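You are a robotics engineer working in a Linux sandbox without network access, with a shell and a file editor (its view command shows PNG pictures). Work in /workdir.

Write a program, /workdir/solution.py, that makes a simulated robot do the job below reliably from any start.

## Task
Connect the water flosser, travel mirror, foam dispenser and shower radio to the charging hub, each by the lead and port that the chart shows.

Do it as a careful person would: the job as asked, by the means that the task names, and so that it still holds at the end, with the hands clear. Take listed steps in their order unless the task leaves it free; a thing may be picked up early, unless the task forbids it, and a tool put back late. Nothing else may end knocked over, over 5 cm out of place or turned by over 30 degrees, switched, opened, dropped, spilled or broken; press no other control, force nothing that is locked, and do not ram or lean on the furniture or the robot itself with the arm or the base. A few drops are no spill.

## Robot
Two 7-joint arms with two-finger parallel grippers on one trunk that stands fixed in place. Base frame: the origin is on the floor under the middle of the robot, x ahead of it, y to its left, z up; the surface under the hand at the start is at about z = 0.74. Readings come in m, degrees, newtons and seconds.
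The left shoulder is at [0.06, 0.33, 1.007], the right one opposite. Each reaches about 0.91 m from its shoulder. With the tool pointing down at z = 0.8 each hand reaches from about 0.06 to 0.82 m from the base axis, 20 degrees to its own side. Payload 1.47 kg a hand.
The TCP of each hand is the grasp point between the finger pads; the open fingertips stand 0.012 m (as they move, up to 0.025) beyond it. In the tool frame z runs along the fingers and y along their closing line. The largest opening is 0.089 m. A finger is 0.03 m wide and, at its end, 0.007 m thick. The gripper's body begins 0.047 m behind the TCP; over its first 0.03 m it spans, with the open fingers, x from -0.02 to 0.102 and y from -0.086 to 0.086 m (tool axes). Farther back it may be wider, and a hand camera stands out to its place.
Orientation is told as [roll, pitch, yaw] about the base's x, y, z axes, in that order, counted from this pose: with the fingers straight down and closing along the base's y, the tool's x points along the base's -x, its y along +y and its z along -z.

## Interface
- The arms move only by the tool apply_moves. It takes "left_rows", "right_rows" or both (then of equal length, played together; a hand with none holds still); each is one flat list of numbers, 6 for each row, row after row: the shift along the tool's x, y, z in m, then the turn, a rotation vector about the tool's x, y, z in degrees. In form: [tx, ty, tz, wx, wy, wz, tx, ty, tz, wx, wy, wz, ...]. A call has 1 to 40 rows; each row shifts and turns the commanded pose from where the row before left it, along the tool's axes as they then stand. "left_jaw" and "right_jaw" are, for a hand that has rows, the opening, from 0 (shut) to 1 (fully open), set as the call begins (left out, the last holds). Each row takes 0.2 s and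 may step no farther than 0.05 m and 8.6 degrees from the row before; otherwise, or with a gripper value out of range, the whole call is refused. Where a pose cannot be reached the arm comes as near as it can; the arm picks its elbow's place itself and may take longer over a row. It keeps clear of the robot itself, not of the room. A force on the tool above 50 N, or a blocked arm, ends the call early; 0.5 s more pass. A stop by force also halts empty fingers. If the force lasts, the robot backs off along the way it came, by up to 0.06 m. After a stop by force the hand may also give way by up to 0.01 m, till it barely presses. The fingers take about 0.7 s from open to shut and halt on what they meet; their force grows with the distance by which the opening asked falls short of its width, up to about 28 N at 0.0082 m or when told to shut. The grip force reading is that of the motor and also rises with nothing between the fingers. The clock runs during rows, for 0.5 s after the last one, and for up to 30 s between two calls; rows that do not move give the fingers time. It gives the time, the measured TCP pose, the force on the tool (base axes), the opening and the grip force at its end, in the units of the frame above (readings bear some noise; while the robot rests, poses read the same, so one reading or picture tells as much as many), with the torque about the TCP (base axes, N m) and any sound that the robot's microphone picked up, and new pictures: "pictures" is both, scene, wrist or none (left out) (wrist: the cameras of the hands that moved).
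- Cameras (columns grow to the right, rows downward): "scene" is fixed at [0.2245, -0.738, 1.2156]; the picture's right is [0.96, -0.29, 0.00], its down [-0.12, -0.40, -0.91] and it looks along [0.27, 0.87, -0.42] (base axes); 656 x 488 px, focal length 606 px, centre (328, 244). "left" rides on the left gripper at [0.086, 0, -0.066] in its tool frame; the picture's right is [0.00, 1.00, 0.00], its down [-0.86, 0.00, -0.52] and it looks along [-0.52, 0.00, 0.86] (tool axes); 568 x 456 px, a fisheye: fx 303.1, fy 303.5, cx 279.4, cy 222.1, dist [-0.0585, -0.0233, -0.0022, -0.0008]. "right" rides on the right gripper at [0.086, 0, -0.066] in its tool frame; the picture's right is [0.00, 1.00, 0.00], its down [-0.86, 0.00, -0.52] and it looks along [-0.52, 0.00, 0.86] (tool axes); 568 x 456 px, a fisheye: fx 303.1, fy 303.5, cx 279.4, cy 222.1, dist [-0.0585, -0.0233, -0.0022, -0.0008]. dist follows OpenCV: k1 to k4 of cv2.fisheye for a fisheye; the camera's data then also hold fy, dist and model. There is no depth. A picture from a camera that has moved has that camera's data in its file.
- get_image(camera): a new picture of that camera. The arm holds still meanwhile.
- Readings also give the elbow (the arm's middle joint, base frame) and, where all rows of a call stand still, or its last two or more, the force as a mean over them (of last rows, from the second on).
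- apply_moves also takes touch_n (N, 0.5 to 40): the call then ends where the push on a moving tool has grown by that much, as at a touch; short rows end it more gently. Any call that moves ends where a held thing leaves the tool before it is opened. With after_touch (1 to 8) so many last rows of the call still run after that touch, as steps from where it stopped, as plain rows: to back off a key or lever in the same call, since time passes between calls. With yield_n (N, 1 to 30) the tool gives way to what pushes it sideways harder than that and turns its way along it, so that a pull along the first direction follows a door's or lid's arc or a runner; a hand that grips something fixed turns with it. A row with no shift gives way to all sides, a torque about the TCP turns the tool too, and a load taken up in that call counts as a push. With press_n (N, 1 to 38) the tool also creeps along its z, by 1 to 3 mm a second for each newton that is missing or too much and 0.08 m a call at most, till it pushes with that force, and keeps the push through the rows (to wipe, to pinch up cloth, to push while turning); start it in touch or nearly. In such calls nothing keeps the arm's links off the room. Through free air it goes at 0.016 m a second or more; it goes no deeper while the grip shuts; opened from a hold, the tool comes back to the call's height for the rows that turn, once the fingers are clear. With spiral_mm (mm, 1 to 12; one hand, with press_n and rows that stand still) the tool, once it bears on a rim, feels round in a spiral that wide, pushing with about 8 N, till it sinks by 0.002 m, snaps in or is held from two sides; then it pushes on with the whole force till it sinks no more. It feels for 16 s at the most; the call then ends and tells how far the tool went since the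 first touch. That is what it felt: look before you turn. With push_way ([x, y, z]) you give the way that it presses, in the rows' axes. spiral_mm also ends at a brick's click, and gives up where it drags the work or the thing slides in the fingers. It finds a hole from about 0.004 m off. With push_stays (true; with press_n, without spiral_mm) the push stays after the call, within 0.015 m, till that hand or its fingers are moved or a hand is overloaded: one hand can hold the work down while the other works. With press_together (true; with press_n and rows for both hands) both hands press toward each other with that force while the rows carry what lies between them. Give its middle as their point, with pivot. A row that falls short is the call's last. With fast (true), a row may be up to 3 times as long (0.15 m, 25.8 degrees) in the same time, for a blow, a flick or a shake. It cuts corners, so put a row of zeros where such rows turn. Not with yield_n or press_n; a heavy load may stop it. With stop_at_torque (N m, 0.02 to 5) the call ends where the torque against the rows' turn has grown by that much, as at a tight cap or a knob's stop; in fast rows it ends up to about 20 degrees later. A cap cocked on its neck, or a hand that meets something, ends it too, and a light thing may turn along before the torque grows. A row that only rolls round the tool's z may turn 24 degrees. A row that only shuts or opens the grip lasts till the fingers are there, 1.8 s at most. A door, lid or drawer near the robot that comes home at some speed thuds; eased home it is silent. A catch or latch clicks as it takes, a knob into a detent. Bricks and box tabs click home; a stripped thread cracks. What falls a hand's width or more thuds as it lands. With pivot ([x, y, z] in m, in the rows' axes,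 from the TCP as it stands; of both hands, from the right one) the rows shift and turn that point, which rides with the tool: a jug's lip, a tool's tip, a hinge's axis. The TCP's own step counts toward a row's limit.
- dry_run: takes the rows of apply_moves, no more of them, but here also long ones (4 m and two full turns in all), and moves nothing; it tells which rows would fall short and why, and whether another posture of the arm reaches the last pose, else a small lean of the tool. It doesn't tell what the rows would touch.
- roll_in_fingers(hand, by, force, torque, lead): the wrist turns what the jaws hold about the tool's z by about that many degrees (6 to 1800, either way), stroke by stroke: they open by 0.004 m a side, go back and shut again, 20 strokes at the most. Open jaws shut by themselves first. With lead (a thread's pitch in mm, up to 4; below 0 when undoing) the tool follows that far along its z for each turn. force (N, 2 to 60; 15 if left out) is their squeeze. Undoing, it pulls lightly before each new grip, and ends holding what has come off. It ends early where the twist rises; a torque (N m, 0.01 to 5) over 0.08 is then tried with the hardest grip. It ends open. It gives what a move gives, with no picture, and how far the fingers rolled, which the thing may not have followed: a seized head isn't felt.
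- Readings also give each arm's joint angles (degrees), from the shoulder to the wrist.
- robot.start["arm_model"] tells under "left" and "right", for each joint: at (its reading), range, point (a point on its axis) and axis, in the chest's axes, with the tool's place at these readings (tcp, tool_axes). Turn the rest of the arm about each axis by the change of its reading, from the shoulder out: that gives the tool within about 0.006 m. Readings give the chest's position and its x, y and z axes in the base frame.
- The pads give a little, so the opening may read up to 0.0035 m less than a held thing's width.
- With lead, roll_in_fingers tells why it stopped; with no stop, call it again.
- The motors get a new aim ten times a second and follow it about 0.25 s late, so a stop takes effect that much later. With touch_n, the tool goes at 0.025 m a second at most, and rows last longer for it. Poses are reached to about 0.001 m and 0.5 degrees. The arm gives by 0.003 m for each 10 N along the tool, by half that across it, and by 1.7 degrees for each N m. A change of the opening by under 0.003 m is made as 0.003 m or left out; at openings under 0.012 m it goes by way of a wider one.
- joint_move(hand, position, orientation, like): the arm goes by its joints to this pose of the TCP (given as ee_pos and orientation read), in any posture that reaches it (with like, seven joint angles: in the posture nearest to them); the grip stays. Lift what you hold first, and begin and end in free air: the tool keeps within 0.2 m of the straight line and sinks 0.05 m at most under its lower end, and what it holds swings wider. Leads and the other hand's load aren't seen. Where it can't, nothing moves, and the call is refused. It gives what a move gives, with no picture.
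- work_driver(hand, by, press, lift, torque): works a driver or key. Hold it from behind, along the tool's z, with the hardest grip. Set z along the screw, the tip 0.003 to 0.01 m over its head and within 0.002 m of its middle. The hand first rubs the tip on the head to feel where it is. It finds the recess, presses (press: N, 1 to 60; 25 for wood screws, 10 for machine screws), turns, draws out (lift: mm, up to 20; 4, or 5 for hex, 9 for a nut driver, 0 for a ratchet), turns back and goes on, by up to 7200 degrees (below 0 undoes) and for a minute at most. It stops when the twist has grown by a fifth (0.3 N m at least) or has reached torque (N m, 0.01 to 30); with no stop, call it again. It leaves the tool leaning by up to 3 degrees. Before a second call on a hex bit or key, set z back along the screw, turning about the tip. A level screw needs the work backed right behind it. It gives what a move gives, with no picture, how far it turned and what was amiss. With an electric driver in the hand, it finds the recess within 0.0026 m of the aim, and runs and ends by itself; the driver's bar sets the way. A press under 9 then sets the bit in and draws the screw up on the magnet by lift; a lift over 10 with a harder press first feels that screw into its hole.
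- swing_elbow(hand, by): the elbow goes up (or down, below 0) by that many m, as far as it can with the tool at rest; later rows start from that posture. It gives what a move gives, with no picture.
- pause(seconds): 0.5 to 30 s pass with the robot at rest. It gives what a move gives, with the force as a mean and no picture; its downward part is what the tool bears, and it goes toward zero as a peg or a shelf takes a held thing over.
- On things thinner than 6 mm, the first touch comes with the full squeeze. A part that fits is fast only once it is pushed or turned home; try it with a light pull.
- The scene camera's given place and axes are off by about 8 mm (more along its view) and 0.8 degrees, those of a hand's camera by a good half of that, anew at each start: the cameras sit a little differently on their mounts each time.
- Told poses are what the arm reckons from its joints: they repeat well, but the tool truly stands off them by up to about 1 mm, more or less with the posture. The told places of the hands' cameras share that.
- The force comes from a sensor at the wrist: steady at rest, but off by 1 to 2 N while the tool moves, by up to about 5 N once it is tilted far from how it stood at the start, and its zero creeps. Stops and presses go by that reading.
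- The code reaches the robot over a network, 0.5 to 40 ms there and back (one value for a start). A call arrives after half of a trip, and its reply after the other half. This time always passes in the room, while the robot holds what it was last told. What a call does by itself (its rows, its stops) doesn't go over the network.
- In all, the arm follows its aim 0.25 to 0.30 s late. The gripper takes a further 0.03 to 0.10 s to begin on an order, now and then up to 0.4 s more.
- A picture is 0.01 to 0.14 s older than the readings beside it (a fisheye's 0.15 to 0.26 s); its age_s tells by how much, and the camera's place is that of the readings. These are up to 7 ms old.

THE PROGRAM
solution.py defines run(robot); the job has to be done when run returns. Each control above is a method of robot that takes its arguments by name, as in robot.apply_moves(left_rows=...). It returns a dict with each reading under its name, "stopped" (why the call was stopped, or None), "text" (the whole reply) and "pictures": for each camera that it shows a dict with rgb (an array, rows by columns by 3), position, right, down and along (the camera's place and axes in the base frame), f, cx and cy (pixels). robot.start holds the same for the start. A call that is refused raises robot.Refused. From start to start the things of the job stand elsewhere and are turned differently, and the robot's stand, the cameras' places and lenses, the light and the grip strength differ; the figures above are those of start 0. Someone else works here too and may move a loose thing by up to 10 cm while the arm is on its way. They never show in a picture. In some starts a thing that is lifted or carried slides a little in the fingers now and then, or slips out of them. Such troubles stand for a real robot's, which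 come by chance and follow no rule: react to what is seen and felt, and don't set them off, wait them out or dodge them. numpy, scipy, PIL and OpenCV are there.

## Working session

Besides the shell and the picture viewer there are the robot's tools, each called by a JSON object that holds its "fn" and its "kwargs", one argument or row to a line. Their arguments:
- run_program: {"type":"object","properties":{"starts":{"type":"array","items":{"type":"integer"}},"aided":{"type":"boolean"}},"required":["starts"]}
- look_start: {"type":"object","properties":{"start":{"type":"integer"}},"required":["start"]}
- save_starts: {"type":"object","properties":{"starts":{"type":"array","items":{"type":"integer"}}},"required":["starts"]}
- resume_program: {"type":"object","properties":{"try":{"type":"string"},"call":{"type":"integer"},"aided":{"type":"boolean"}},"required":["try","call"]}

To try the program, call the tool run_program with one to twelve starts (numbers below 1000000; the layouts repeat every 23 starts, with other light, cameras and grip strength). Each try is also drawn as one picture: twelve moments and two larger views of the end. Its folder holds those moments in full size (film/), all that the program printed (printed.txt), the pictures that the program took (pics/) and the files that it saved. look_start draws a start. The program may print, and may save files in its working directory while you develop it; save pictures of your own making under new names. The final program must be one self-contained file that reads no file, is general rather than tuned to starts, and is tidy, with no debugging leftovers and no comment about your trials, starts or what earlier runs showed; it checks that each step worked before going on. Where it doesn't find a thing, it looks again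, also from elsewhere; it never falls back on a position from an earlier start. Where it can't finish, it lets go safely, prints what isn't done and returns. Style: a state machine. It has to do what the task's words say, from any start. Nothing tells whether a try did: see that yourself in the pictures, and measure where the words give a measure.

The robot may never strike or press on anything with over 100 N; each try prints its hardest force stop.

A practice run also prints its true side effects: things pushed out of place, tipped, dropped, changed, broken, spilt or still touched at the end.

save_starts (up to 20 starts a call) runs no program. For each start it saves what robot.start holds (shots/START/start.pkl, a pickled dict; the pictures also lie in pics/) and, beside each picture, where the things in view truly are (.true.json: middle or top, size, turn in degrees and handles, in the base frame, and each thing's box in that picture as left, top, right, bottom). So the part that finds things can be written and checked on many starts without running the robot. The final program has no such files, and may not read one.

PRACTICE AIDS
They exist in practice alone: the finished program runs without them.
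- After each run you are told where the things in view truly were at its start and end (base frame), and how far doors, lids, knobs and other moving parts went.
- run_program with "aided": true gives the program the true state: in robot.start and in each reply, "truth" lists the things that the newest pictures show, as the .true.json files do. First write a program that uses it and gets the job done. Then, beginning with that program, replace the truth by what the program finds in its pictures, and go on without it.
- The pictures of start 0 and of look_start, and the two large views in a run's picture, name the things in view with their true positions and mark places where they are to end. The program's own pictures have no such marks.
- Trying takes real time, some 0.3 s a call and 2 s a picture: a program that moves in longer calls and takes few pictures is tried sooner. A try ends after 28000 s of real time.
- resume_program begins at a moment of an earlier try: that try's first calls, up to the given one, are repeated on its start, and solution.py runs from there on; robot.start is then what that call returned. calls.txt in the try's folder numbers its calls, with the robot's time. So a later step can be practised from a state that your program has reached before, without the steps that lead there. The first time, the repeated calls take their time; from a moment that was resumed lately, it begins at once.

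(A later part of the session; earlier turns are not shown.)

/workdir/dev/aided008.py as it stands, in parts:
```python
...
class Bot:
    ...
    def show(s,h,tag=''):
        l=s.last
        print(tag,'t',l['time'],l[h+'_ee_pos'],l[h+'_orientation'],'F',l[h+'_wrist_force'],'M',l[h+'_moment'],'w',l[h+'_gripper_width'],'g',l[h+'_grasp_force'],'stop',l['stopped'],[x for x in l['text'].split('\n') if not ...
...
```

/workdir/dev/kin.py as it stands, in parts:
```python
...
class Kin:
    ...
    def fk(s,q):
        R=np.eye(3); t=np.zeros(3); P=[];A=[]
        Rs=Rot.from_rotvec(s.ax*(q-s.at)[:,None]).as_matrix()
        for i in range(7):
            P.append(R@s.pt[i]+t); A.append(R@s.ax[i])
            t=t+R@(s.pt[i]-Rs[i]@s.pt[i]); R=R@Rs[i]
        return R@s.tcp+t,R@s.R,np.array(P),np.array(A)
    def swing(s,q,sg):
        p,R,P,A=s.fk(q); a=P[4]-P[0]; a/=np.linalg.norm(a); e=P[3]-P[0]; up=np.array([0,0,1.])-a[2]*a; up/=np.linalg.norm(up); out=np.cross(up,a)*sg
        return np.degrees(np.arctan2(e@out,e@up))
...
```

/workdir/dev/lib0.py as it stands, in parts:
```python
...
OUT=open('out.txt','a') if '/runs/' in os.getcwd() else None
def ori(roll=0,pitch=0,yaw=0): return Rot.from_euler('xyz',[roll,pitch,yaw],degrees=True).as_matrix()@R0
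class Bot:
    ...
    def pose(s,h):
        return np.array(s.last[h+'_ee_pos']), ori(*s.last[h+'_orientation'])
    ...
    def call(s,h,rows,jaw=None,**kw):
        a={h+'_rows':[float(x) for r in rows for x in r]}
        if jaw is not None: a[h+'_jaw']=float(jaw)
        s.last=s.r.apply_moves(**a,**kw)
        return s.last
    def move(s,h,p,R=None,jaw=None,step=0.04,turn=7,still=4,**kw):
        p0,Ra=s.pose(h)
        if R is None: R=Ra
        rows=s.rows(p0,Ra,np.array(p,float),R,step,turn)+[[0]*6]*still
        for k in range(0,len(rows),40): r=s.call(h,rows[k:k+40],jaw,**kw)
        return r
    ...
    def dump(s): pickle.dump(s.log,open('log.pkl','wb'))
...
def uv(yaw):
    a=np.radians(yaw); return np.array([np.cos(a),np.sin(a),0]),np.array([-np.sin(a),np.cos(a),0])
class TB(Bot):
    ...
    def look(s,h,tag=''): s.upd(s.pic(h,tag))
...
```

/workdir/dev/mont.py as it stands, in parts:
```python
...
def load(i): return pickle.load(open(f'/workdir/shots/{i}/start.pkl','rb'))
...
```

```bash
cd /workdir/dev; cat > ik.py <<'E'
from kin import *
from scipy.optimize import least_squares
def ik(K,p,R,like):
    like=np.radians(like)
    def f(q):
        a,B,_,_=K.fk(q); return np.r_[(a-p)*1000,Rot.from_matrix(B@R.T).as_rotvec()*300,(q-like)*0.3]
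    o=least_squares(f,like,bounds=(K.lim[:,0],K.lim[:,1])); return o.x,np.linalg.norm(o.fun[:6])
def dev(K,q0,q1):
    P=np.array([K.fk(q0+(q1-q0)*t)[0] for t in np.linspace(0,1,21)]); a,b=P[0],P[-1]; d=b-a
    t=np.clip((P-a)@d/max(d@d,1e-9),0,1); return np.linalg.norm(P-a-t[:,None]*d,axis=1).max(),min(a[2],b[2])-P[:,2].min()
if __name__=='__main__':
  for i in list(range(0,32,3))+[10]:
    st=pickle.load(open(f'/workdir/shots/{i}/start.pkl','rb'))
    for h,sg in(('left',1),('right',-1)):
        K=Kin(st,h); q0=np.radians(st[h+'_joint angles'])
        q1,e1=ik(K,np.array([0.52,sg*0.24,1.03]),ori(0,-15,0),[-20,12,35,120,-15,55,-155])
        q2,e2=ik(K,np.array([0.42,sg*0.42,1.0]),ori(0,-15,0),[-110,50,115,138,-50,70,-150])
        print(i,h[0],np.degrees(q0).round().astype(int),np.degrees(q1).round().astype(int),np.round(dev(K,q0,q1),2),np.degrees(q2).round().astype(int),np.round(dev(K,q1,q2),2),round(K.swing(q2,sg)),np.round(dev(K,q0,q2),2))
E
python ik.py
```

```text
0 l [  38  -20  -16  125   -6   74 -155] [ -15  -14   25  125    4   54 -172] [0.01 0.  ] [-124   62  128  141  -51   75 -153] [0.2  0.18] 65 [0.23 0.2 ]
0 r [  53  -10  -24  122   -4   67 -150] [ -15  -14   25  125    4   54 -172] [0.01 0.  ] [-124   62  128  141  -51   75 -153] [0.2  0.18] 65 [0.24 0.22]
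3 l [  73  -28  -54  120  -22   78 -152] [ -15  -14   25  125    4   54 -172] [0.05 0.  ] [-124   62  128  141  -51   75 -153] [0.2  0.18] 65 [0.24 0.22]
3 r [  60  -23  -22  118   -8   84 -139] [ -15  -14   25  125    4   54 -172] [0.02 0.  ] [-124   62  128  141  -51   75 -153] [0.2  0.18] 65 [0.23 0.19]
6 l [  57  -23  -39  126  -15   73 -155] [ -15  -14   25  125    4   54 -172] [0.02 0.  ] [-124   62  128  141  -51   75 -153] [0.2  0.18] 65 [0.24 0.22]
6 r [  36   -7   -6  111   -1   76 -150] [ -15  -14   25  125    4   54 -172] [0.01 0.  ] [-124   62  128  141  -51   75 -153] [0.2  0.18] 65 [0.22 0.19]
9 l [  27   -5    3  114    0   70 -150] [ -15  -14   25  125    4   54 -172] [0.01 0.  ] [-124   62  128  141  -51   75 -153] [0.2  0.18] 65 [0.2  0.19]
9 r [  83  -27  -49  116  -20   82 -139] [ -15  -14   25  125    4   54 -172] [0.03 0.  ] [-124   62  128  141  -51   75 -153] [0.2  0.18] 65 [0.24 0.21]
12 l [  51  -18  -13  113   -4   85 -141] [ -15  -14   25  125    4   54 -172] [0.02 0.  ] [-124   62  128  141  -51   75 -153] [0.2  0.18] 65 [0.22 0.18]
12 r [  64  -30  -25  119  -12   88 -138] [ -15  -14   25  125    4   54 -172] [0.02 0.  ] [-124   62  128  141  -51   75 -153] [0.2  0.18] 65 [0.22 0.19]
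15 l [  39  -16  -15  120   -4   76 -154] [ -15  -14   25  125    4   54 -172] [0.01 0.  ] [-124   62  128  141  -51   75 -153] [0.2  0.18] 65 [0.23 0.2 ]
15 r [  76  -38  -44  124  -25   86 -139] [ -15  -14   25  125    4   54 -172] [0.05 0.  ] [-124   62  128  141  -51   75 -153] [0.2  0.18] 65 [0.22 0.2 ]
18 l [  40  -13  -14  115   -3   78 -152] [ -15  -14   25  125    4   54 -172] [0.01 0.  ] [-124   62  128  141  -51   75 -153] [0.2  0.18] 65 [0.22 0.2 ]
18 r [  79  -36  -43  116  -24   92 -139] [ -15  -14   25  125    4   54 -172] [0.04 0.  ] [-124   62  128  141  -51   75 -153] [0.2  0.18] 65 [0.21 0.19]
21 l [  53  -30  -18  121   -9   88 -142] [ -15  -14   25  125    4   54 -172] [0.02 0.  ] [-124   62  128  141  -51   75 -153] [0.2  0.18] 65 [0.22 0.18]
21 r [  86  -23  -51  116  -18   79 -140] [ -15  -14   25  125    4   54 -172] [0.03 0.  ] [-124   62  128  141  -51   75 -153] [0.2  0.18] 65 [0.24 0.22]
24 l [  69  -21  -48  116  -16   80 -153] [ -15  -14   25  125    4   54 -172] [0.03 0.  ] [-124   62  128  141  -51   75 -153] [0.2  0.18] 65 [0.24 0.22]
24 r [  83  -19  -50  115  -15   78 -141] [ -15  -14   25  125    4   54 -172] [0.03 0.  ] [-124   62  128  141  -51   75 -153] [0.2  0.18] 65 [0.24 0.22]
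27 l [  71  -25  -43  126  -18   74 -144] [ -15  -14   25  125    4   54 -172] [0.03 0.  ] [-124   62  128  141  -51   75 -153] [0.2  0.18] 65 [0.24 0.22]
27 r [  46  -15   -8  113   -2   82 -141] [ -15  -14   25  125    4   54 -172] [0.02 0.  ] [-124   62  128  141  -51   75 -153] [0.2  0.18] 65 [0.22 0.18]
30 l [  61  -29  -23  119  -11   88 -139] [ -15  -14   25  125    4   54 -172] [0.02 0.  ] [-124   62  128  141  -51   75 -153] [0.2  0.18] 65 [0.22 0.19]
30 r [  81  -30  -49  125  -23   76 -139] [ -15  -14   25  125    4   54 -172] [0.05 0.  ] [-124   62  128  141  -51   75 -153] [0.2  0.18] 65 [0.24 0.22]
10 l [-31 -15 -15 126  -4  69 136] [ -15  -14   25  125    4   54 -172] [0.06 0.  ] [-124   62  128  141  -51   75 -153] [0.2  0.18] 65 [0.23 0.21]
10 r [  42   -8  -12  111   -2   77 -150] [ -15  -14   25  125    4   54 -172] [0.01 0.  ] [-124   62  128  141  -51   75 -153] [0.2  0.18] 65 [0.22 0.2 ]
```

```bash
cd /workdir/dev; cat > t1.py <<'E'
from ik import *
for i in [0,3,9,10,15,21]:
    st=pickle.load(open(f'/workdir/shots/{i}/start.pkl','rb'))
    for h,sg in(('left',1),('right',-1)):
        K=Kin(st,h); q0=np.radians(st[h+'_joint angles'])
        q1,e1=ik(K,np.array([0.56,sg*0.20,1.05]),ori(0,0,0),[10,20,5,95,-5,70,-160])
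        q15,e=ik(K,np.array([0.56,sg*0.20,1.05]),ori(0,0,0),[-40,35,65,95,-35,85,-150])
        q2,e2=ik(K,np.array([0.46,sg*0.42,1.0]),ori(0,-15,0),[-110,45,110,130,-45,70,-155])
        print(i,h[0],np.degrees(q1).round().astype(int),np.round(dev(K,q0,q1),2),np.degrees(q15).round().astype(int),np.round(dev(K,q1,q15),2),round(K.swing(q15,sg)),np.degrees(q2).round().astype(int),np.round(dev(K,q15,q2),2),round(K.swing(q2,sg)),np.round(dev(K,q0,q15),2),np.round(dev(K,q1,q2),2))
E
python t1.py
```

```text
0 l [   9    7    6   94   -1   78 -165] [0.01 0.  ] [ -51   25   80   93  -25   83 -148] [0.04 0.04] 29 [-120   53  122  135  -49   70 -155] [0.04 0.02] 57 [0.06 0.05] [0.17 0.15]
0 r [   9    7    6   94   -1   78 -165] [0.01 0.  ] [ -51   25   80   93  -25   83 -148] [0.04 0.04] 29 [-120   53  123  135  -49   70 -155] [0.04 0.02] 57 [0.05 0.03] [0.17 0.15]
3 l [   9    7    6   95   -1   78 -165] [0.05 0.  ] [ -51   25   80   93  -25   83 -148] [0.04 0.04] 29 [-120   53  123  135  -49   70 -155] [0.04 0.02] 57 [0.05 0.03] [0.17 0.15]
3 r [   9    7    6   95   -1   78 -165] [0.02 0.  ] [ -51   25   80   93  -25   83 -148] [0.04 0.04] 29 [-120   53  123  135  -49   70 -155] [0.04 0.02] 57 [0.06 0.04] [0.17 0.15]
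9 l [   9    7    6   94   -1   78 -165] [0.01 0.  ] [ -51   25   80   93  -25   83 -148] [0.04 0.04] 29 [-120   53  123  135  -49   70 -155] [0.04 0.02] 57 [0.05 0.03] [0.17 0.15]
9 r [   9    7    6   94   -1   78 -165] [0.04 0.  ] [ -51   25   80   93  -25   83 -148] [0.04 0.04] 29 [-120   53  123  135  -49   70 -155] [0.04 0.02] 57 [0.05 0.04] [0.17 0.15]
10 l [   9    7    6   94   -1   78 -165] [0.07 0.  ] [ -51   25   80   93  -25   83 -148] [0.04 0.04] 29 [-120   53  123  135  -49   70 -155] [0.04 0.02] 57 [0.09 0.03] [0.17 0.15]
10 r [   9    7    6   94   -1   78 -165] [0.01 0.  ] [ -51   25   80   93  -25   83 -148] [0.04 0.04] 29 [-120   53  123  135  -49   70 -155] [0.04 0.02] 57 [0.06 0.06] [0.17 0.15]
15 l [   9    7    6   94   -1   78 -165] [0.01 0.  ] [ -51   25   80   93  -25   83 -148] [0.04 0.04] 29 [-120   53  123  135  -49   70 -155] [0.04 0.02] 57 [0.06 0.05] [0.17 0.15]
15 r [   9    7    6   94   -1   78 -165] [0.06 0.  ] [ -51   25   80   93  -25   83 -148] [0.04 0.04] 29 [-120   53  123  135  -49   70 -155] [0.04 0.02] 57 [0.06 0.03] [0.17 0.15]
21 l [   9    7    6   94   -1   78 -165] [0.02 0.  ] [ -51   25   80   93  -25   83 -148] [0.04 0.04] 29 [-120   53  123  135  -49   70 -155] [0.04 0.02] 57 [0.06 0.04] [0.17 0.15]
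21 r [   9    7    6   94   -1   78 -165] [0.04 0.  ] [ -51   25   80   93  -25   83 -148] [0.04 0.04] 29 [-120   53  123  135  -49   70 -155] [0.04 0.02] 57 [0.05 0.05] [0.17 0.15]
```

```bash
cd /workdir; python - <<'E'
s=open('solution.py').read()
s=s.replace("""        r=robot.joint_move(hand=h,position=[0.38,sg*0.40,1.0],orientation=[0,-15,0],like=[-108,43,110,133,-42,71,-154]); b.last=r
        print(r['text'],file=OUT); print(r.keys(),file=OUT)""","""        r=robot.joint_move(hand=h,position=[0.56,sg*0.20,1.05],orientation=[0,0,0],like=[-51,25,80,93,-25,83,-148]); b.last=r; b.show(h); print(r[h+'_joint angles'],file=OUT)
        r=robot.joint_move(hand=h,position=[0.46,sg*0.42,1.0],orientation=[0,-15,0],like=[-120,53,122,135,-49,70,-155]); b.last=r; b.show(h); print(r[h+'_joint angles'],file=OUT)""")
open('solution.py','w').write(s)
E
```

```text
(no output)
```

{"fn": "run_program", "kwargs": {
  "starts": [0],
  "aided": true
}}

```text
start 0: the program ran to its end; ended at 24 s after 340 calls; force stops 0; side effects: none; picture: runs/010_start0/film.png
truly, at the start (base frame, m): blue lead middle [0.424, 0.164, 0.744]; blue flat plug middle [0.527, 0.121, 0.745], turned -98.0 degrees; blue round plug middle [0.542, 0.224, 0.746], turned -98.0 degrees; red lead middle [0.379, 0.311, 0.743]; red flat plug middle [0.471, 0.227, 0.745], turned -108.0 degrees; red round plug middle [0.503, 0.326, 0.746], turned -108.0 degrees; green lead middle [0.448, -0.125, 0.744]; green flat plug middle [0.519, -0.023, 0.745], turned -60.0 degrees; green round plug middle [0.572, -0.113, 0.746], turned -60.0 degrees; orange lead middle [0.392, -0.192, 0.743]; orange flat plug middle [0.515, -0.179, 0.745], turned -110.0 degrees; orange round plug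 middle [0.482, -0.279, 0.746], turned -109.0 degrees; foam dispenser middle [0.667, -0.106, 0.815], turned -87.0 degrees; shower radio middle [0.655, -0.229, 0.798], turned -101.0 degrees; charging hub middle [0.645, 0.043, 0.763], turned -94.0 degrees; travel mirror middle [0.669, 0.225, 0.835], turned -90.0 degrees
truly, at the end (base frame, m): blue lead middle [0.424, 0.164, 0.744]; blue flat plug middle [0.527, 0.121, 0.745], turned -98.0 degrees; blue round plug middle [0.542, 0.224, 0.746], turned -98.0 degrees; red lead middle [0.379, 0.311, 0.743]; red flat plug middle [0.471, 0.227, 0.745], turned -108.0 degrees; red round plug middle [0.503, 0.326, 0.746], turned -108.0 degrees; green lead middle [0.448, -0.125, 0.744]; green flat plug middle [0.519, -0.023, 0.745], turned -60.0 degrees; green round plug middle [0.572, -0.113, 0.746], turned -60.0 degrees; orange lead middle [0.392, -0.192, 0.743]; orange flat plug middle [0.515, -0.179, 0.745], turned -110.0 degrees; orange round plug middle [0.482, -0.279, 0.746], turned -109.0 degrees; water flosser middle [0.664, 0.344, 0.835], turned -91.0 degrees; shower radio middle [0.655, -0.229, 0.798], turned -101.0 degrees; travel mirror middle [0.669, 0.225, 0.835], turned -90.0 degrees; foam dispenser middle [0.667, -0.106, 0.815], turned -87.0 degrees
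```

```bash
cd /workdir; cut -c1-200 runs/010_start0/out.txt; python - <<'E'
import pickle,collections,re
R=pickle.load(open('runs/010_start0/dry.pkl','rb'))
k=list(R); print(R[k[0]]); print(R['left',0.58,0.25,0]); print(R['left',0.58,0.5,-70])
C=collections.Counter(re.sub(r'[-\d.]+','#',r['text']) for r in R.values())
for t,n in C.most_common(12): print(n,t)
E
```

```text
 t 2.8 [0.5601, 0.1997, 1.0496] [0.0, 0.0, 0.0] F [-0.3, -0.3, 0.0] M [0.04, -0.04, 0.01] w 0.0889 g 0.0 stop None []
[-50.4, 24.3, 79.8, 93.5, -24.1, 82.6, -148.3]
 t 5.1 [0.4594, 0.4203, 0.9997] [0.0, -15.2, -0.3] F [0.0, -0.2, 0.1] M [0.02, 0.0, 0.0] w 0.0889 g 0.1 stop None []
[-119.3, 54.3, 122.4, 135.2, -50.0, 70.0, -154.8]
 t 7.9 [0.56, -0.2006, 1.0501] [0.0, -0.2, -0.1] F [0.0, 0.7, -0.2] M [-0.11, 0.01, 0.0] w 0.0889 g 0.1 stop None []
[-50.7, 24.3, 80.1, 93.6, -24.2, 82.6, -148.2]
 t 10.1 [0.4596, -0.4204, 1.0] [0.2, -15.1, -0.1] F [0.0, 0.5, 0.0] M [-0.07, 0.0, -0.02] w 0.0889 g 0.1 stop None []
[-119.1, 54.4, 122.3, 135.0, -50.0, 70.2, -154.6]
4.967343807220459
11.570314884185791
19.806989669799805
4.638363361358643
11.25813889503479
20.16351342201233
{'stopped': None, 'text': 'every row is in reach', 'every row is in reach': '', 'truth': [{'name': 'blue lead', 'centre': [0.424, 0.164, 0.744], 'corners': [[0.505, 0.124, 0.745], [0.52, 0.227, 0.746], [0.359, 0.177, 0.742], [0.36, 0.124, 0.742]], 'top_z': 0.749}, {'name': 'blue flat plug', 'centre': [0.527, 0.121, 0.745], 'size': [0.017, 0.01, 0.047], 'yaw': -98.0, 'tilt': 90, 'foot_top_z': [0.74, 0.75]}, {'name': 'blue round plug', 'centre': [0.542, 0.224, 0.746], 'size': [0.013, 0.012, 0.048], 'yaw': -98.0, 'tilt': 90, 'foot_top_z': [0.74, 0.752]}, {'name': 'red lead', 'centre': [0.379, 0.311, 0.743], 'corners': [[0.482, 0.332, 0.746], [0.338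, 0.367, 0.742], [0.318, 0.286, 0.742], [0.45, 0.233, 0.745]], 'top_z': 0.746}, {'name': 'red flat plug', 'centre': [0.471, 0.227, 0.745], 'size': [0.017, 0.01, 0.047], 'yaw': -108.0, 'tilt': 90, 'foot_top_z': [0.74, 0.75]}, {'name': 'red round plug', 'centre': [0.503, 0.326, 0.746], 'size': [0.013, 0.012, 0.048], 'yaw': -108.0, 'tilt': 90, 'foot_top_z': [0.74, 0.752]}, {'name': 'green lead', 'centre': [0.448, -0.125, 0.744], 'corners': [[0.553, -0.124, 0.746], [0.501, -0.034, 0.745], [0.38, -0.129, 0.746], [0.412, -0.185, 0.743]], 'top_z': 0.746}, {'name': 'green flat plug', 'centre': [0.519, -0.023, 0.745], 'size': [0.017, 0.01, 0.047], 'yaw': -60.0, 'tilt': 90, 'foot_top_z': [0.74, 0.75]}, {'name': 'green round plug', 'centre': [0.572, -0.113, 0.746], 'size': [0.013, 0.012, 0.048], 'yaw': -60.0, 'tilt': 90, 'foot_top_z': [0.74, 0.752]}, {'name': 'orange lead', 'centre': [0.392, -0.192, 0.743], 'corners': [[0.495, -0.172, 0.746], [0.349, -0.141, 0.742], [0.33, -0.21, 0.742], [0.462, -0.272, 0.746]], 'top_z': 0.746}, {'name': 'orange flat plug', 'centre': [0.515, -0.179, 0.745], 'size': [0.017, 0.01, 0.047], 'yaw': -110.0, 'tilt': 88, 'foot_top_z': [0.74, 0.751]}, {'name': 'orange round plug', 'centre': [0.482, -0.279, 0.746], 'size': [0.013, 0.012, 0.048], 'yaw': -109.0, 'tilt': 90, 'foot_top_z': [0.74, 0.752]}, {'name': 'water flosser', 'centre': [0.664, 0.344, 0.835], 'size': [0.09, 0.1, 0.189], 'yaw': -91.0, 'tilt': 0, 'foot_top_z': [0.74, 0.929]}, {'name': 'shower radio', 'centre': [0.655, -0.229, 0.798], 'size': [0.1, 0.1, 0.116], 'yaw': -101.0, 'tilt': 0, 'foot_top_z': [0.74, 0.856]}, {'name': 'travel mirror', 'centre': [0.669, 0.225, 0.835], 'size': [0.108, 0.1, 0.19], 'yaw': -90.0, 'tilt': 0, 'foot_top_z': [0.74, 0.93]}, {'name': 'foam dispenser', 'centre': [0.667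, -0.106, 0.815], 'size': [0.09, 0.1, 0.15], 'yaw': -87.0, 'tilt': 0, 'foot_top_z': [0.74, 0.89]}], 'pictures': {}}
{'stopped': None, 'text': 'every row is in reach', 'every row is in reach': '', 'truth': [{'name': 'blue lead', 'centre': [0.424, 0.164, 0.744], 'corners': [[0.505, 0.124, 0.745], [0.52, 0.227, 0.746], [0.359, 0.177, 0.742], [0.36, 0.124, 0.742]], 'top_z': 0.749}, {'name': 'blue flat plug', 'centre': [0.527, 0.121, 0.745], 'size': [0.017, 0.01, 0.047], 'yaw': -98.0, 'tilt': 90, 'foot_top_z': [0.74, 0.75]}, {'name': 'blue round plug', 'centre': [0.542, 0.224, 0.746], 'size': [0.013, 0.012, 0.048], 'yaw': -98.0, 'tilt': 90, 'foot_top_z': [0.74, 0.752]}, {'name': 'red lead', 'centre': [0.379, 0.311, 0.743], 'corners': [[0.482, 0.332, 0.746], [0.338, 0.367, 0.742], [0.318, 0.286, 0.742], [0.45, 0.233, 0.745]], 'top_z': 0.746}, {'name': 'red flat plug', 'centre': [0.471, 0.227, 0.745], 'size': [0.017, 0.01, 0.047], 'yaw': -108.0, 'tilt': 90, 'foot_top_z': [0.74, 0.75]}, {'name': 'red round plug', 'centre': [0.503, 0.326, 0.746], 'size': [0.013, 0.012, 0.048], 'yaw': -108.0, 'tilt': 90, 'foot_top_z': [0.74, 0.752]}, {'name': 'green lead', 'centre': [0.448, -0.125, 0.744], 'corners': [[0.553, -0.124, 0.746], [0.501, -0.034, 0.745], [0.38, -0.129, 0.746], [0.412, -0.185, 0.743]], 'top_z': 0.746}, {'name': 'green flat plug', 'centre': [0.519, -0.023, 0.745], 'size': [0.017, 0.01, 0.047], 'yaw': -60.0, 'tilt': 90, 'foot_top_z': [0.74, 0.75]}, {'name': 'green round plug', 'centre': [0.572, -0.113, 0.746], 'size': [0.013, 0.012, 0.048], 'yaw': -60.0, 'tilt': 90, 'foot_top_z': [0.74, 0.752]}, {'name': 'orange lead', 'centre': [0.392, -0.192, 0.743], 'corners': [[0.495, -0.172, 0.746], [0.349, -0.141, 0.742], [0.33, -0.21, 0.742], [0.462, -0.272, 0.746]], 'top_z': 0.746},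 {'name': 'orange flat plug', 'centre': [0.515, -0.179, 0.745], 'size': [0.017, 0.01, 0.047], 'yaw': -110.0, 'tilt': 88, 'foot_top_z': [0.74, 0.751]}, {'name': 'orange round plug', 'centre': [0.482, -0.279, 0.746], 'size': [0.013, 0.012, 0.048], 'yaw': -109.0, 'tilt': 90, 'foot_top_z': [0.74, 0.752]}, {'name': 'water flosser', 'centre': [0.664, 0.344, 0.835], 'size': [0.09, 0.1, 0.189], 'yaw': -91.0, 'tilt': 0, 'foot_top_z': [0.74, 0.929]}, {'name': 'shower radio', 'centre': [0.655, -0.229, 0.798], 'size': [0.1, 0.1, 0.116], 'yaw': -101.0, 'tilt': 0, 'foot_top_z': [0.74, 0.856]}, {'name': 'travel mirror', 'centre': [0.669, 0.225, 0.835], 'size': [0.108, 0.1, 0.19], 'yaw': -90.0, 'tilt': 0, 'foot_top_z': [0.74, 0.93]}, {'name': 'foam dispenser', 'centre': [0.667, -0.106, 0.815], 'size': [0.09, 0.1, 0.15], 'yaw': -87.0, 'tilt': 0, 'foot_top_z': [0.74, 0.89]}], 'pictures': {}}
{'stopped': None, 'text': 'left hand would fall short: row 1, 2 (row 1: joint 7 at its end (1 is at the shoulder); short by 0.127 m and 41.0 degrees; another posture of the arm reaches the last pose)', 'left hand would fall short': 'row 1, 2 (row 1: joint 7 at its end (1 is at the shoulder); short by 0.127 m and 41.0 degrees; another posture of the arm reaches the last pose)', 'truth': [{'name': 'blue lead', 'centre': [0.424, 0.164, 0.744], 'corners': [[0.505, 0.124, 0.745], [0.52, 0.227, 0.746], [0.359, 0.177, 0.742], [0.36, 0.124, 0.742]], 'top_z': 0.749}, {'name': 'blue flat plug', 'centre': [0.527, 0.121, 0.745], 'size': [0.017, 0.01, 0.047], 'yaw': -98.0, 'tilt': 90, 'foot_top_z': [0.74, 0.75]}, {'name': 'blue round plug', 'centre': [0.542, 0.224, 0.746], 'size': [0.013, 0.012, 0.048], 'yaw': -98.0, 'tilt': 90, 'foot_top_z': [0.74, 0.752]}, {'name': 'red lead', 'centre': [0.379, 0.311, 0.743], 'corners':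 [[0.482, 0.332, 0.746], [0.338, 0.367, 0.742], [0.318, 0.286, 0.742], [0.45, 0.233, 0.745]], 'top_z': 0.746}, {'name': 'red flat plug', 'centre': [0.471, 0.227, 0.745], 'size': [0.017, 0.01, 0.047], 'yaw': -108.0, 'tilt': 90, 'foot_top_z': [0.74, 0.75]}, {'name': 'red round plug', 'centre': [0.503, 0.326, 0.746], 'size': [0.013, 0.012, 0.048], 'yaw': -108.0, 'tilt': 90, 'foot_top_z': [0.74, 0.752]}, {'name': 'green lead', 'centre': [0.448, -0.125, 0.744], 'corners': [[0.553, -0.124, 0.746], [0.501, -0.034, 0.745], [0.38, -0.129, 0.746], [0.412, -0.185, 0.743]], 'top_z': 0.746}, {'name': 'green flat plug', 'centre': [0.519, -0.023, 0.745], 'size': [0.017, 0.01, 0.047], 'yaw': -60.0, 'tilt': 90, 'foot_top_z': [0.74, 0.75]}, {'name': 'green round plug', 'centre': [0.572, -0.113, 0.746], 'size': [0.013, 0.012, 0.048], 'yaw': -60.0, 'tilt': 90, 'foot_top_z': [0.74, 0.752]}, {'name': 'orange lead', 'centre': [0.392, -0.192, 0.743], 'corners': [[0.495, -0.172, 0.746], [0.349, -0.141, 0.742], [0.33, -0.21, 0.742], [0.462, -0.272, 0.746]], 'top_z': 0.746}, {'name': 'orange flat plug', 'centre': [0.515, -0.179, 0.745], 'size': [0.017, 0.01, 0.047], 'yaw': -110.0, 'tilt': 88, 'foot_top_z': [0.74, 0.751]}, {'name': 'orange round plug', 'centre': [0.482, -0.279, 0.746], 'size': [0.013, 0.012, 0.048], 'yaw': -109.0, 'tilt': 90, 'foot_top_z': [0.74, 0.752]}, {'name': 'water flosser', 'centre': [0.664, 0.344, 0.835], 'size': [0.09, 0.1, 0.189], 'yaw': -91.0, 'tilt': 0, 'foot_top_z': [0.74, 0.929]}, {'name': 'shower radio', 'centre': [0.655, -0.229, 0.798], 'size': [0.1, 0.1, 0.116], 'yaw': -101.0, 'tilt': 0, 'foot_top_z': [0.74, 0.856]}, {'name': 'travel mirror', 'centre': [0.669, 0.225, 0.835], 'size': [0.108, 0.1, 0.19], 'yaw': -90.0, 'tilt': 0, 'foot_top_z': [0.74, 0.93]}, {'name':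 'foam dispenser', 'centre': [0.667, -0.106, 0.815], 'size': [0.09, 0.1, 0.15], 'yaw': -87.0, 'tilt': 0, 'foot_top_z': [0.74, 0.89]}], 'pictures': {}}
242 every row is in reach
22 right hand would fall short: row #, # (row #: joint # at its end (# is at the shoulder); short by # m and # degrees; another posture of the arm reaches the last pose)
19 left hand would fall short: row #, # (row #: joint # at its end (# is at the shoulder); short by # m and # degrees; another posture of the arm reaches the last pose)
10 left hand would fall short: row #, # (row #: the arm is stretched; short by # m and # degrees; no clear posture reaches the last pose from here; it does with the tool turned by [#, #, #] degrees about the base axes)
9 left hand would fall short: row #, # (row #: the arm is stretched; short by # m and # degrees; no clear posture reaches the last pose from here)
9 right hand would fall short: row #, # (row #: the arm is stretched; short by # m and # degrees; no clear posture reaches the last pose from here; it does with the tool turned by [#, #, #] degrees about the base axes)
9 right hand would fall short: row #, # (row #: the arm is stretched; short by # m and # degrees; no clear posture reaches the last pose from here)
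5 left hand would fall short: row #, # (row #: joint #, # at its end (# is at the shoulder); short by # m and # degrees; another posture of the arm reaches the last pose)
3 right hand would fall short: row #, # (row #: joint #, # at its end (# is at the shoulder); short by # m and # degrees; another posture of the arm reaches the last pose)
2 left hand would fall short: row #, # (row #: joint # at its end (# is at the shoulder); short by # m and # degrees; no clear posture reaches the last pose from here)
2 right hand would fall short: row #, # (row #: joint # at its end (# is at the shoulder); short by # m and # degrees; no clear posture reaches the last pose from here)
1 left hand would fall short: row # (row #: the arm is stretched; short by # m and # degrees; another posture of the arm reaches the last pose)
```

```bash
cd /workdir; python - <<'E'
import pickle
R=pickle.load(open('runs/010_start0/dry.pkl','rb'))
print('yaws -70,-45,-20,0,30,60,100,140')
for x in (0.45,0.58,0.70):
  print(x,' | '.join(f"y{y}: "+''.join('.' if 'every' in R['left',x,y,a]['text'] else ('S' if 'stretched' in R['left',x,y,a]['text'] else 'J') for a in (-70,-45,-20,0,30,60,100,140)) for y in (-0.2,-0.1,0,0.1,0.25,0.4,0.5)))
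E
```

```text
yaws -70,-45,-20,0,30,60,100,140
0.45 y-0.2: .......S | y-0.1: ........ | y0: ........ | y0.1: ........ | y0.25: J....... | y0.4: JJ...... | y0.5: JJJ.....
0.58 y-0.2: J...SSSS | y-0.1: J.....SS | y0: J....... | y0.1: J....... | y0.25: J....... | y0.4: JJ...... | y0.5: JJ......
0.7 y-0.2: JJSSSSSS | y-0.1: J...SSSS | y0: J.....SS | y0.1: J......S | y0.25: JJ...... | y0.4: JJ...... | y0.5: JJJ.....
```

```bash
cd /workdir/dev; python - <<'E'
import pickle,numpy as np
from lib0 import ori
for run in ('008_start1','008_start3'):
    L=pickle.load(open(f'/workdir/runs/{run}/log.pkl','rb'))
    for t,c,r,l in L:
        k,_,n=t.partition(' ')
        if k in('grip','lift','carried','front','pressed'):
            T={x['name']:x for x in r['truth']}
            if n not in T: continue
            p=np.array(l[c+'_ee_pos']); o=l[c+'_orientation']; R=ori(o[0],o[1]+15,o[2])@np.diag([-1,1,-1])
            if k=='grip': print('\n',n.ljust(17),end='')
            print(k[0],(R.T@(np.array(T[n]['centre'])-p)*1000).round().astype(int),T[n]['tilt'],round(T[n]['yaw']+90-o[2]),end=' | ')
E
```

```text
 green flat plug  g [ 10   0 -24] 90 -1 | l [ 10   0 -24] 90 -1 | c [ 10   0 -24] 90 0 | f [ 11   1 -24] 90 0 | p [ 10   0 -24] 90 -1 | 
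 green round plug g [ 11   1 -23] 90 0 | l [ 11   1 -23] 90 0 | c [ 11   1 -23] 90 0 | f [ 10   1 -23] 90 0 | p [ 10   1 -23] 87 0 | 
 red flat plug    g [  9   0 -24] 90 0 | l [ 10   0 -25] 90 0 | c [ 10   0 -24] 90 0 | f [ 10   0 -24] 90 0 | p [  9   0 -24] 86 0 | 
 red round plug   g [ 10   0 -23] 90 0 | l [ 10   0 -24] 90 0 | c [ 10   0 -23] 90 0 | f [ 10   0 -24] 90 0 | p [  9   0 -23] 86 0 | 
 orange flat plug g [ 10   0 -24] 88 0 | l [ 10   0 -24] 88 0 | c [ 10   0 -23] 88 0 | f [ 10   0 -24] 88 0 | p [ 10   0 -24] 87 1 | 
 orange round plugg [ 10   0 -23] 90 0 | l [ 10   1 -24] 90 0 | c [ 10   1 -23] 90 0 | f [ 11   1 -24] 90 0 | p [ 10   1 -23] 87 0 | 
 blue flat plug   g [  8   0 -24] 90 1 | l [  9   0 -24] 90 1 | c [  9   0 -25] 90 1 | f [  9   0 -24] 90 0 | p [  8   0 -24] 87 0 | 
 blue round plug  g [ 10   0 -23] 90 0 | l [ 10   0 -23] 90 0 | c [ 11   0 -23] 90 0 | f [ 11   0 -23] 90 0 | p [ 10   0 -23] 86 0 | 
 green flat plug  g [ 10   0 -24] 90 0 | l [ 10   0 -25] 90 0 | c [ 10  -1 -24] 90 0 | f [  9   0 -25] 90 0 | p [  9   0 -24] 90 0 | 
 green round plug g [ 10   0 -23] 90 0 | l [ 10   0 -24] 90 0 | c [ 10  -1 -23] 90 0 | f [ 10   0 -24] 90 0 | p [  9   0 -23] 87 0 | 
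 red flat plug    g [ 10   0 -24] 90 0 | l [  9   0 -24] 90 0 | c [ 10   1 -25] 90 0 | f [  9  -1 -24] 90 0 | p [  8   0 -24] 86 0 | 
 red round plug   g [ 10   0 -23] 90 0 | l [  9   0 -23] 90 0 | c [  9   1 -23] 90 0 | f [  9   0 -23] 90 0 | p [  9   0 -23] 89 0 | 
 orange flat plug g [ 10   0 -23] 89 0 | l [ 10   0 -24] 89 0 | c [  9   0 -25] 95 0 | f [ 10   0 -25] 95 0 | p [  9   0 -26] 90 0 | 
 orange round plugg [ 11   0 -23] 90 0 | l [ 11   0 -23] 90 0 | c [ 11   1 -23] 90 0 | f [ 11   0 -23] 90 0 | p [ 10   0 -23] 87 0 | 
 blue flat plug   g [ 10   1 -24] 90 0 | l [ 10   0 -25] 90 0 | c [ 10   0 -24] 90 0 | f [ 10   0 -24] 90 0 | p [  8   0 -24] 86 0 | 
 blue round plug  g [ 10   0 -23] 90 0 | l [ 10   0 -24] 90 0 | c [ 10   0 -24] 90 0 | f [ 10   0 -23] 90 1 | p [ 10   0 -23] 87 1 | 
 blue round plug  g [ 13  -9 -30] 90 0 | l [ 15  -8 -68] 90 0 | c [ 45 -62 -74] 90 25 | 
```

```bash
cd /workdir; cat dev/lib0.py > solution.py; cat >> solution.py <<'E'
import time
SG={'left':1,'right':-1}; OT={'left':'right','right':'left'}; X=np.array([1.,0,0])
def run(robot):
    t0=time.time()
    b=TB(robot)
    try: job(b)
    finally:
        print('real',time.time()-t0,file=OUT,flush=True); b.dump()
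def job(b):
    def ready(h):
        b.last=b.r.joint_move(hand=h,position=[0.46,SG[h]*0.42,1.0],orientation=[0,-15,0],like=[-120,53,122,135,-49,70,-155])
    def up(h):
        p,R=b.pose(h); b.move(h,[min(p[0],0.55),p[1],0.96],R,still=0); ready(h)
    for h in sorted(SG,key=lambda h:-abs(b.pose(h)[0][1])):
        b.last=b.r.joint_move(hand=h,position=[0.56,SG[h]*0.20,1.05],orientation=[0,0,0],like=[-51,25,80,93,-25,83,-148])
        ready(h)
    for h in SG:
        b.move(h,[0.44,SG[h]*0.42,1.08],ori(0,-45,0),jaw=1); b.look(h,'cal'); b.show(h); print(b.last[h+'_joint angles'],file=OUT)
        b.call(h,[[0]*6]*4,jaw=0.4); b.look(h,'cal')
    for h in SG:
        for y in (0.28,0.05):
            b.move(h,[0.48,SG[h]*y,0.94],ori(0,-35,0),jaw=1); b.look(h,'row')
        if h=='left':
            hub=b.T['charging hub']['centre']
            b.move(h,[hub[0]-0.17,hub[1],1.0],ori(0,-58,0)); b.look(h,'chart'); b.show(h)
        up(h)
    def face(n):
        t=b.T[n]; u,v=uv(t['yaw']+90); f=np.array(t['centre'])-0.05*u; f[2]=0.768; return f,t['yaw']+90
    R=ori(0,-15,0)
    for h,names in (('left',['water flosser','travel mirror','charging hub']),('right',['shower radio','foam dispenser'])):
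        for n in names:
            f,yaw=face(n)
            b.move(h,f-0.05*X+0.075*Z,R,jaw=0.6); b.look(h,'before '+n); f,yaw=face(n)
            b.move(h,f-0.036*X+0.017*Z,R,still=0)
            b.call(h,[[0]*6]*15,press_n=20,push_way=[float(x) for x in R.T@X]); b.show(h,'push'); b.log.append(('push '+n,h,None,{k:v for k,v in b.last.items() if k!='pictures'}))
            p,_=b.pose(h); b.move(h,p-0.02*X,R,still=0); b.move(h,p-0.03*X+0.05*Z,ori(0,-30,0),jaw=0.33); b.look(h,'face '+n)
            b.move(h,p-0.035*X+0.025*Z+[0,0.04*SG[h],0],R,jaw=0.2); b.look(h,'side '+n)
            b.move(h,p-0.035*X+0.06*Z,R,still=0)
        fx=face('charging hub')[0][0]
        b.move(h,[fx-0.12,SG[h]*0.22,0.94],ori(0,0,0),jaw=1); b.look(h,'ov'); b.show(h)
        for n in sorted([n for n in b.T if n.endswith('plug') and b.T[n]['centre'][1]*SG[h]>=0],key=lambda n:abs(b.T[n]['centre'][1])):
            t=b.T[n]; yaw=t['yaw']+90; u,v=uv(yaw); g=np.array(t['centre'])-0.010*u; g[2]=0.769
            b.move(h,g+0.06*Z,ori(0,-15,SG[h]*max(SG[h]*yaw,-25)),jaw=0.33); b.look(h,'near '+n); b.show(h)
        up(h)
E
cp solution.py dev/collect1.py
```

```text
(no output)
```

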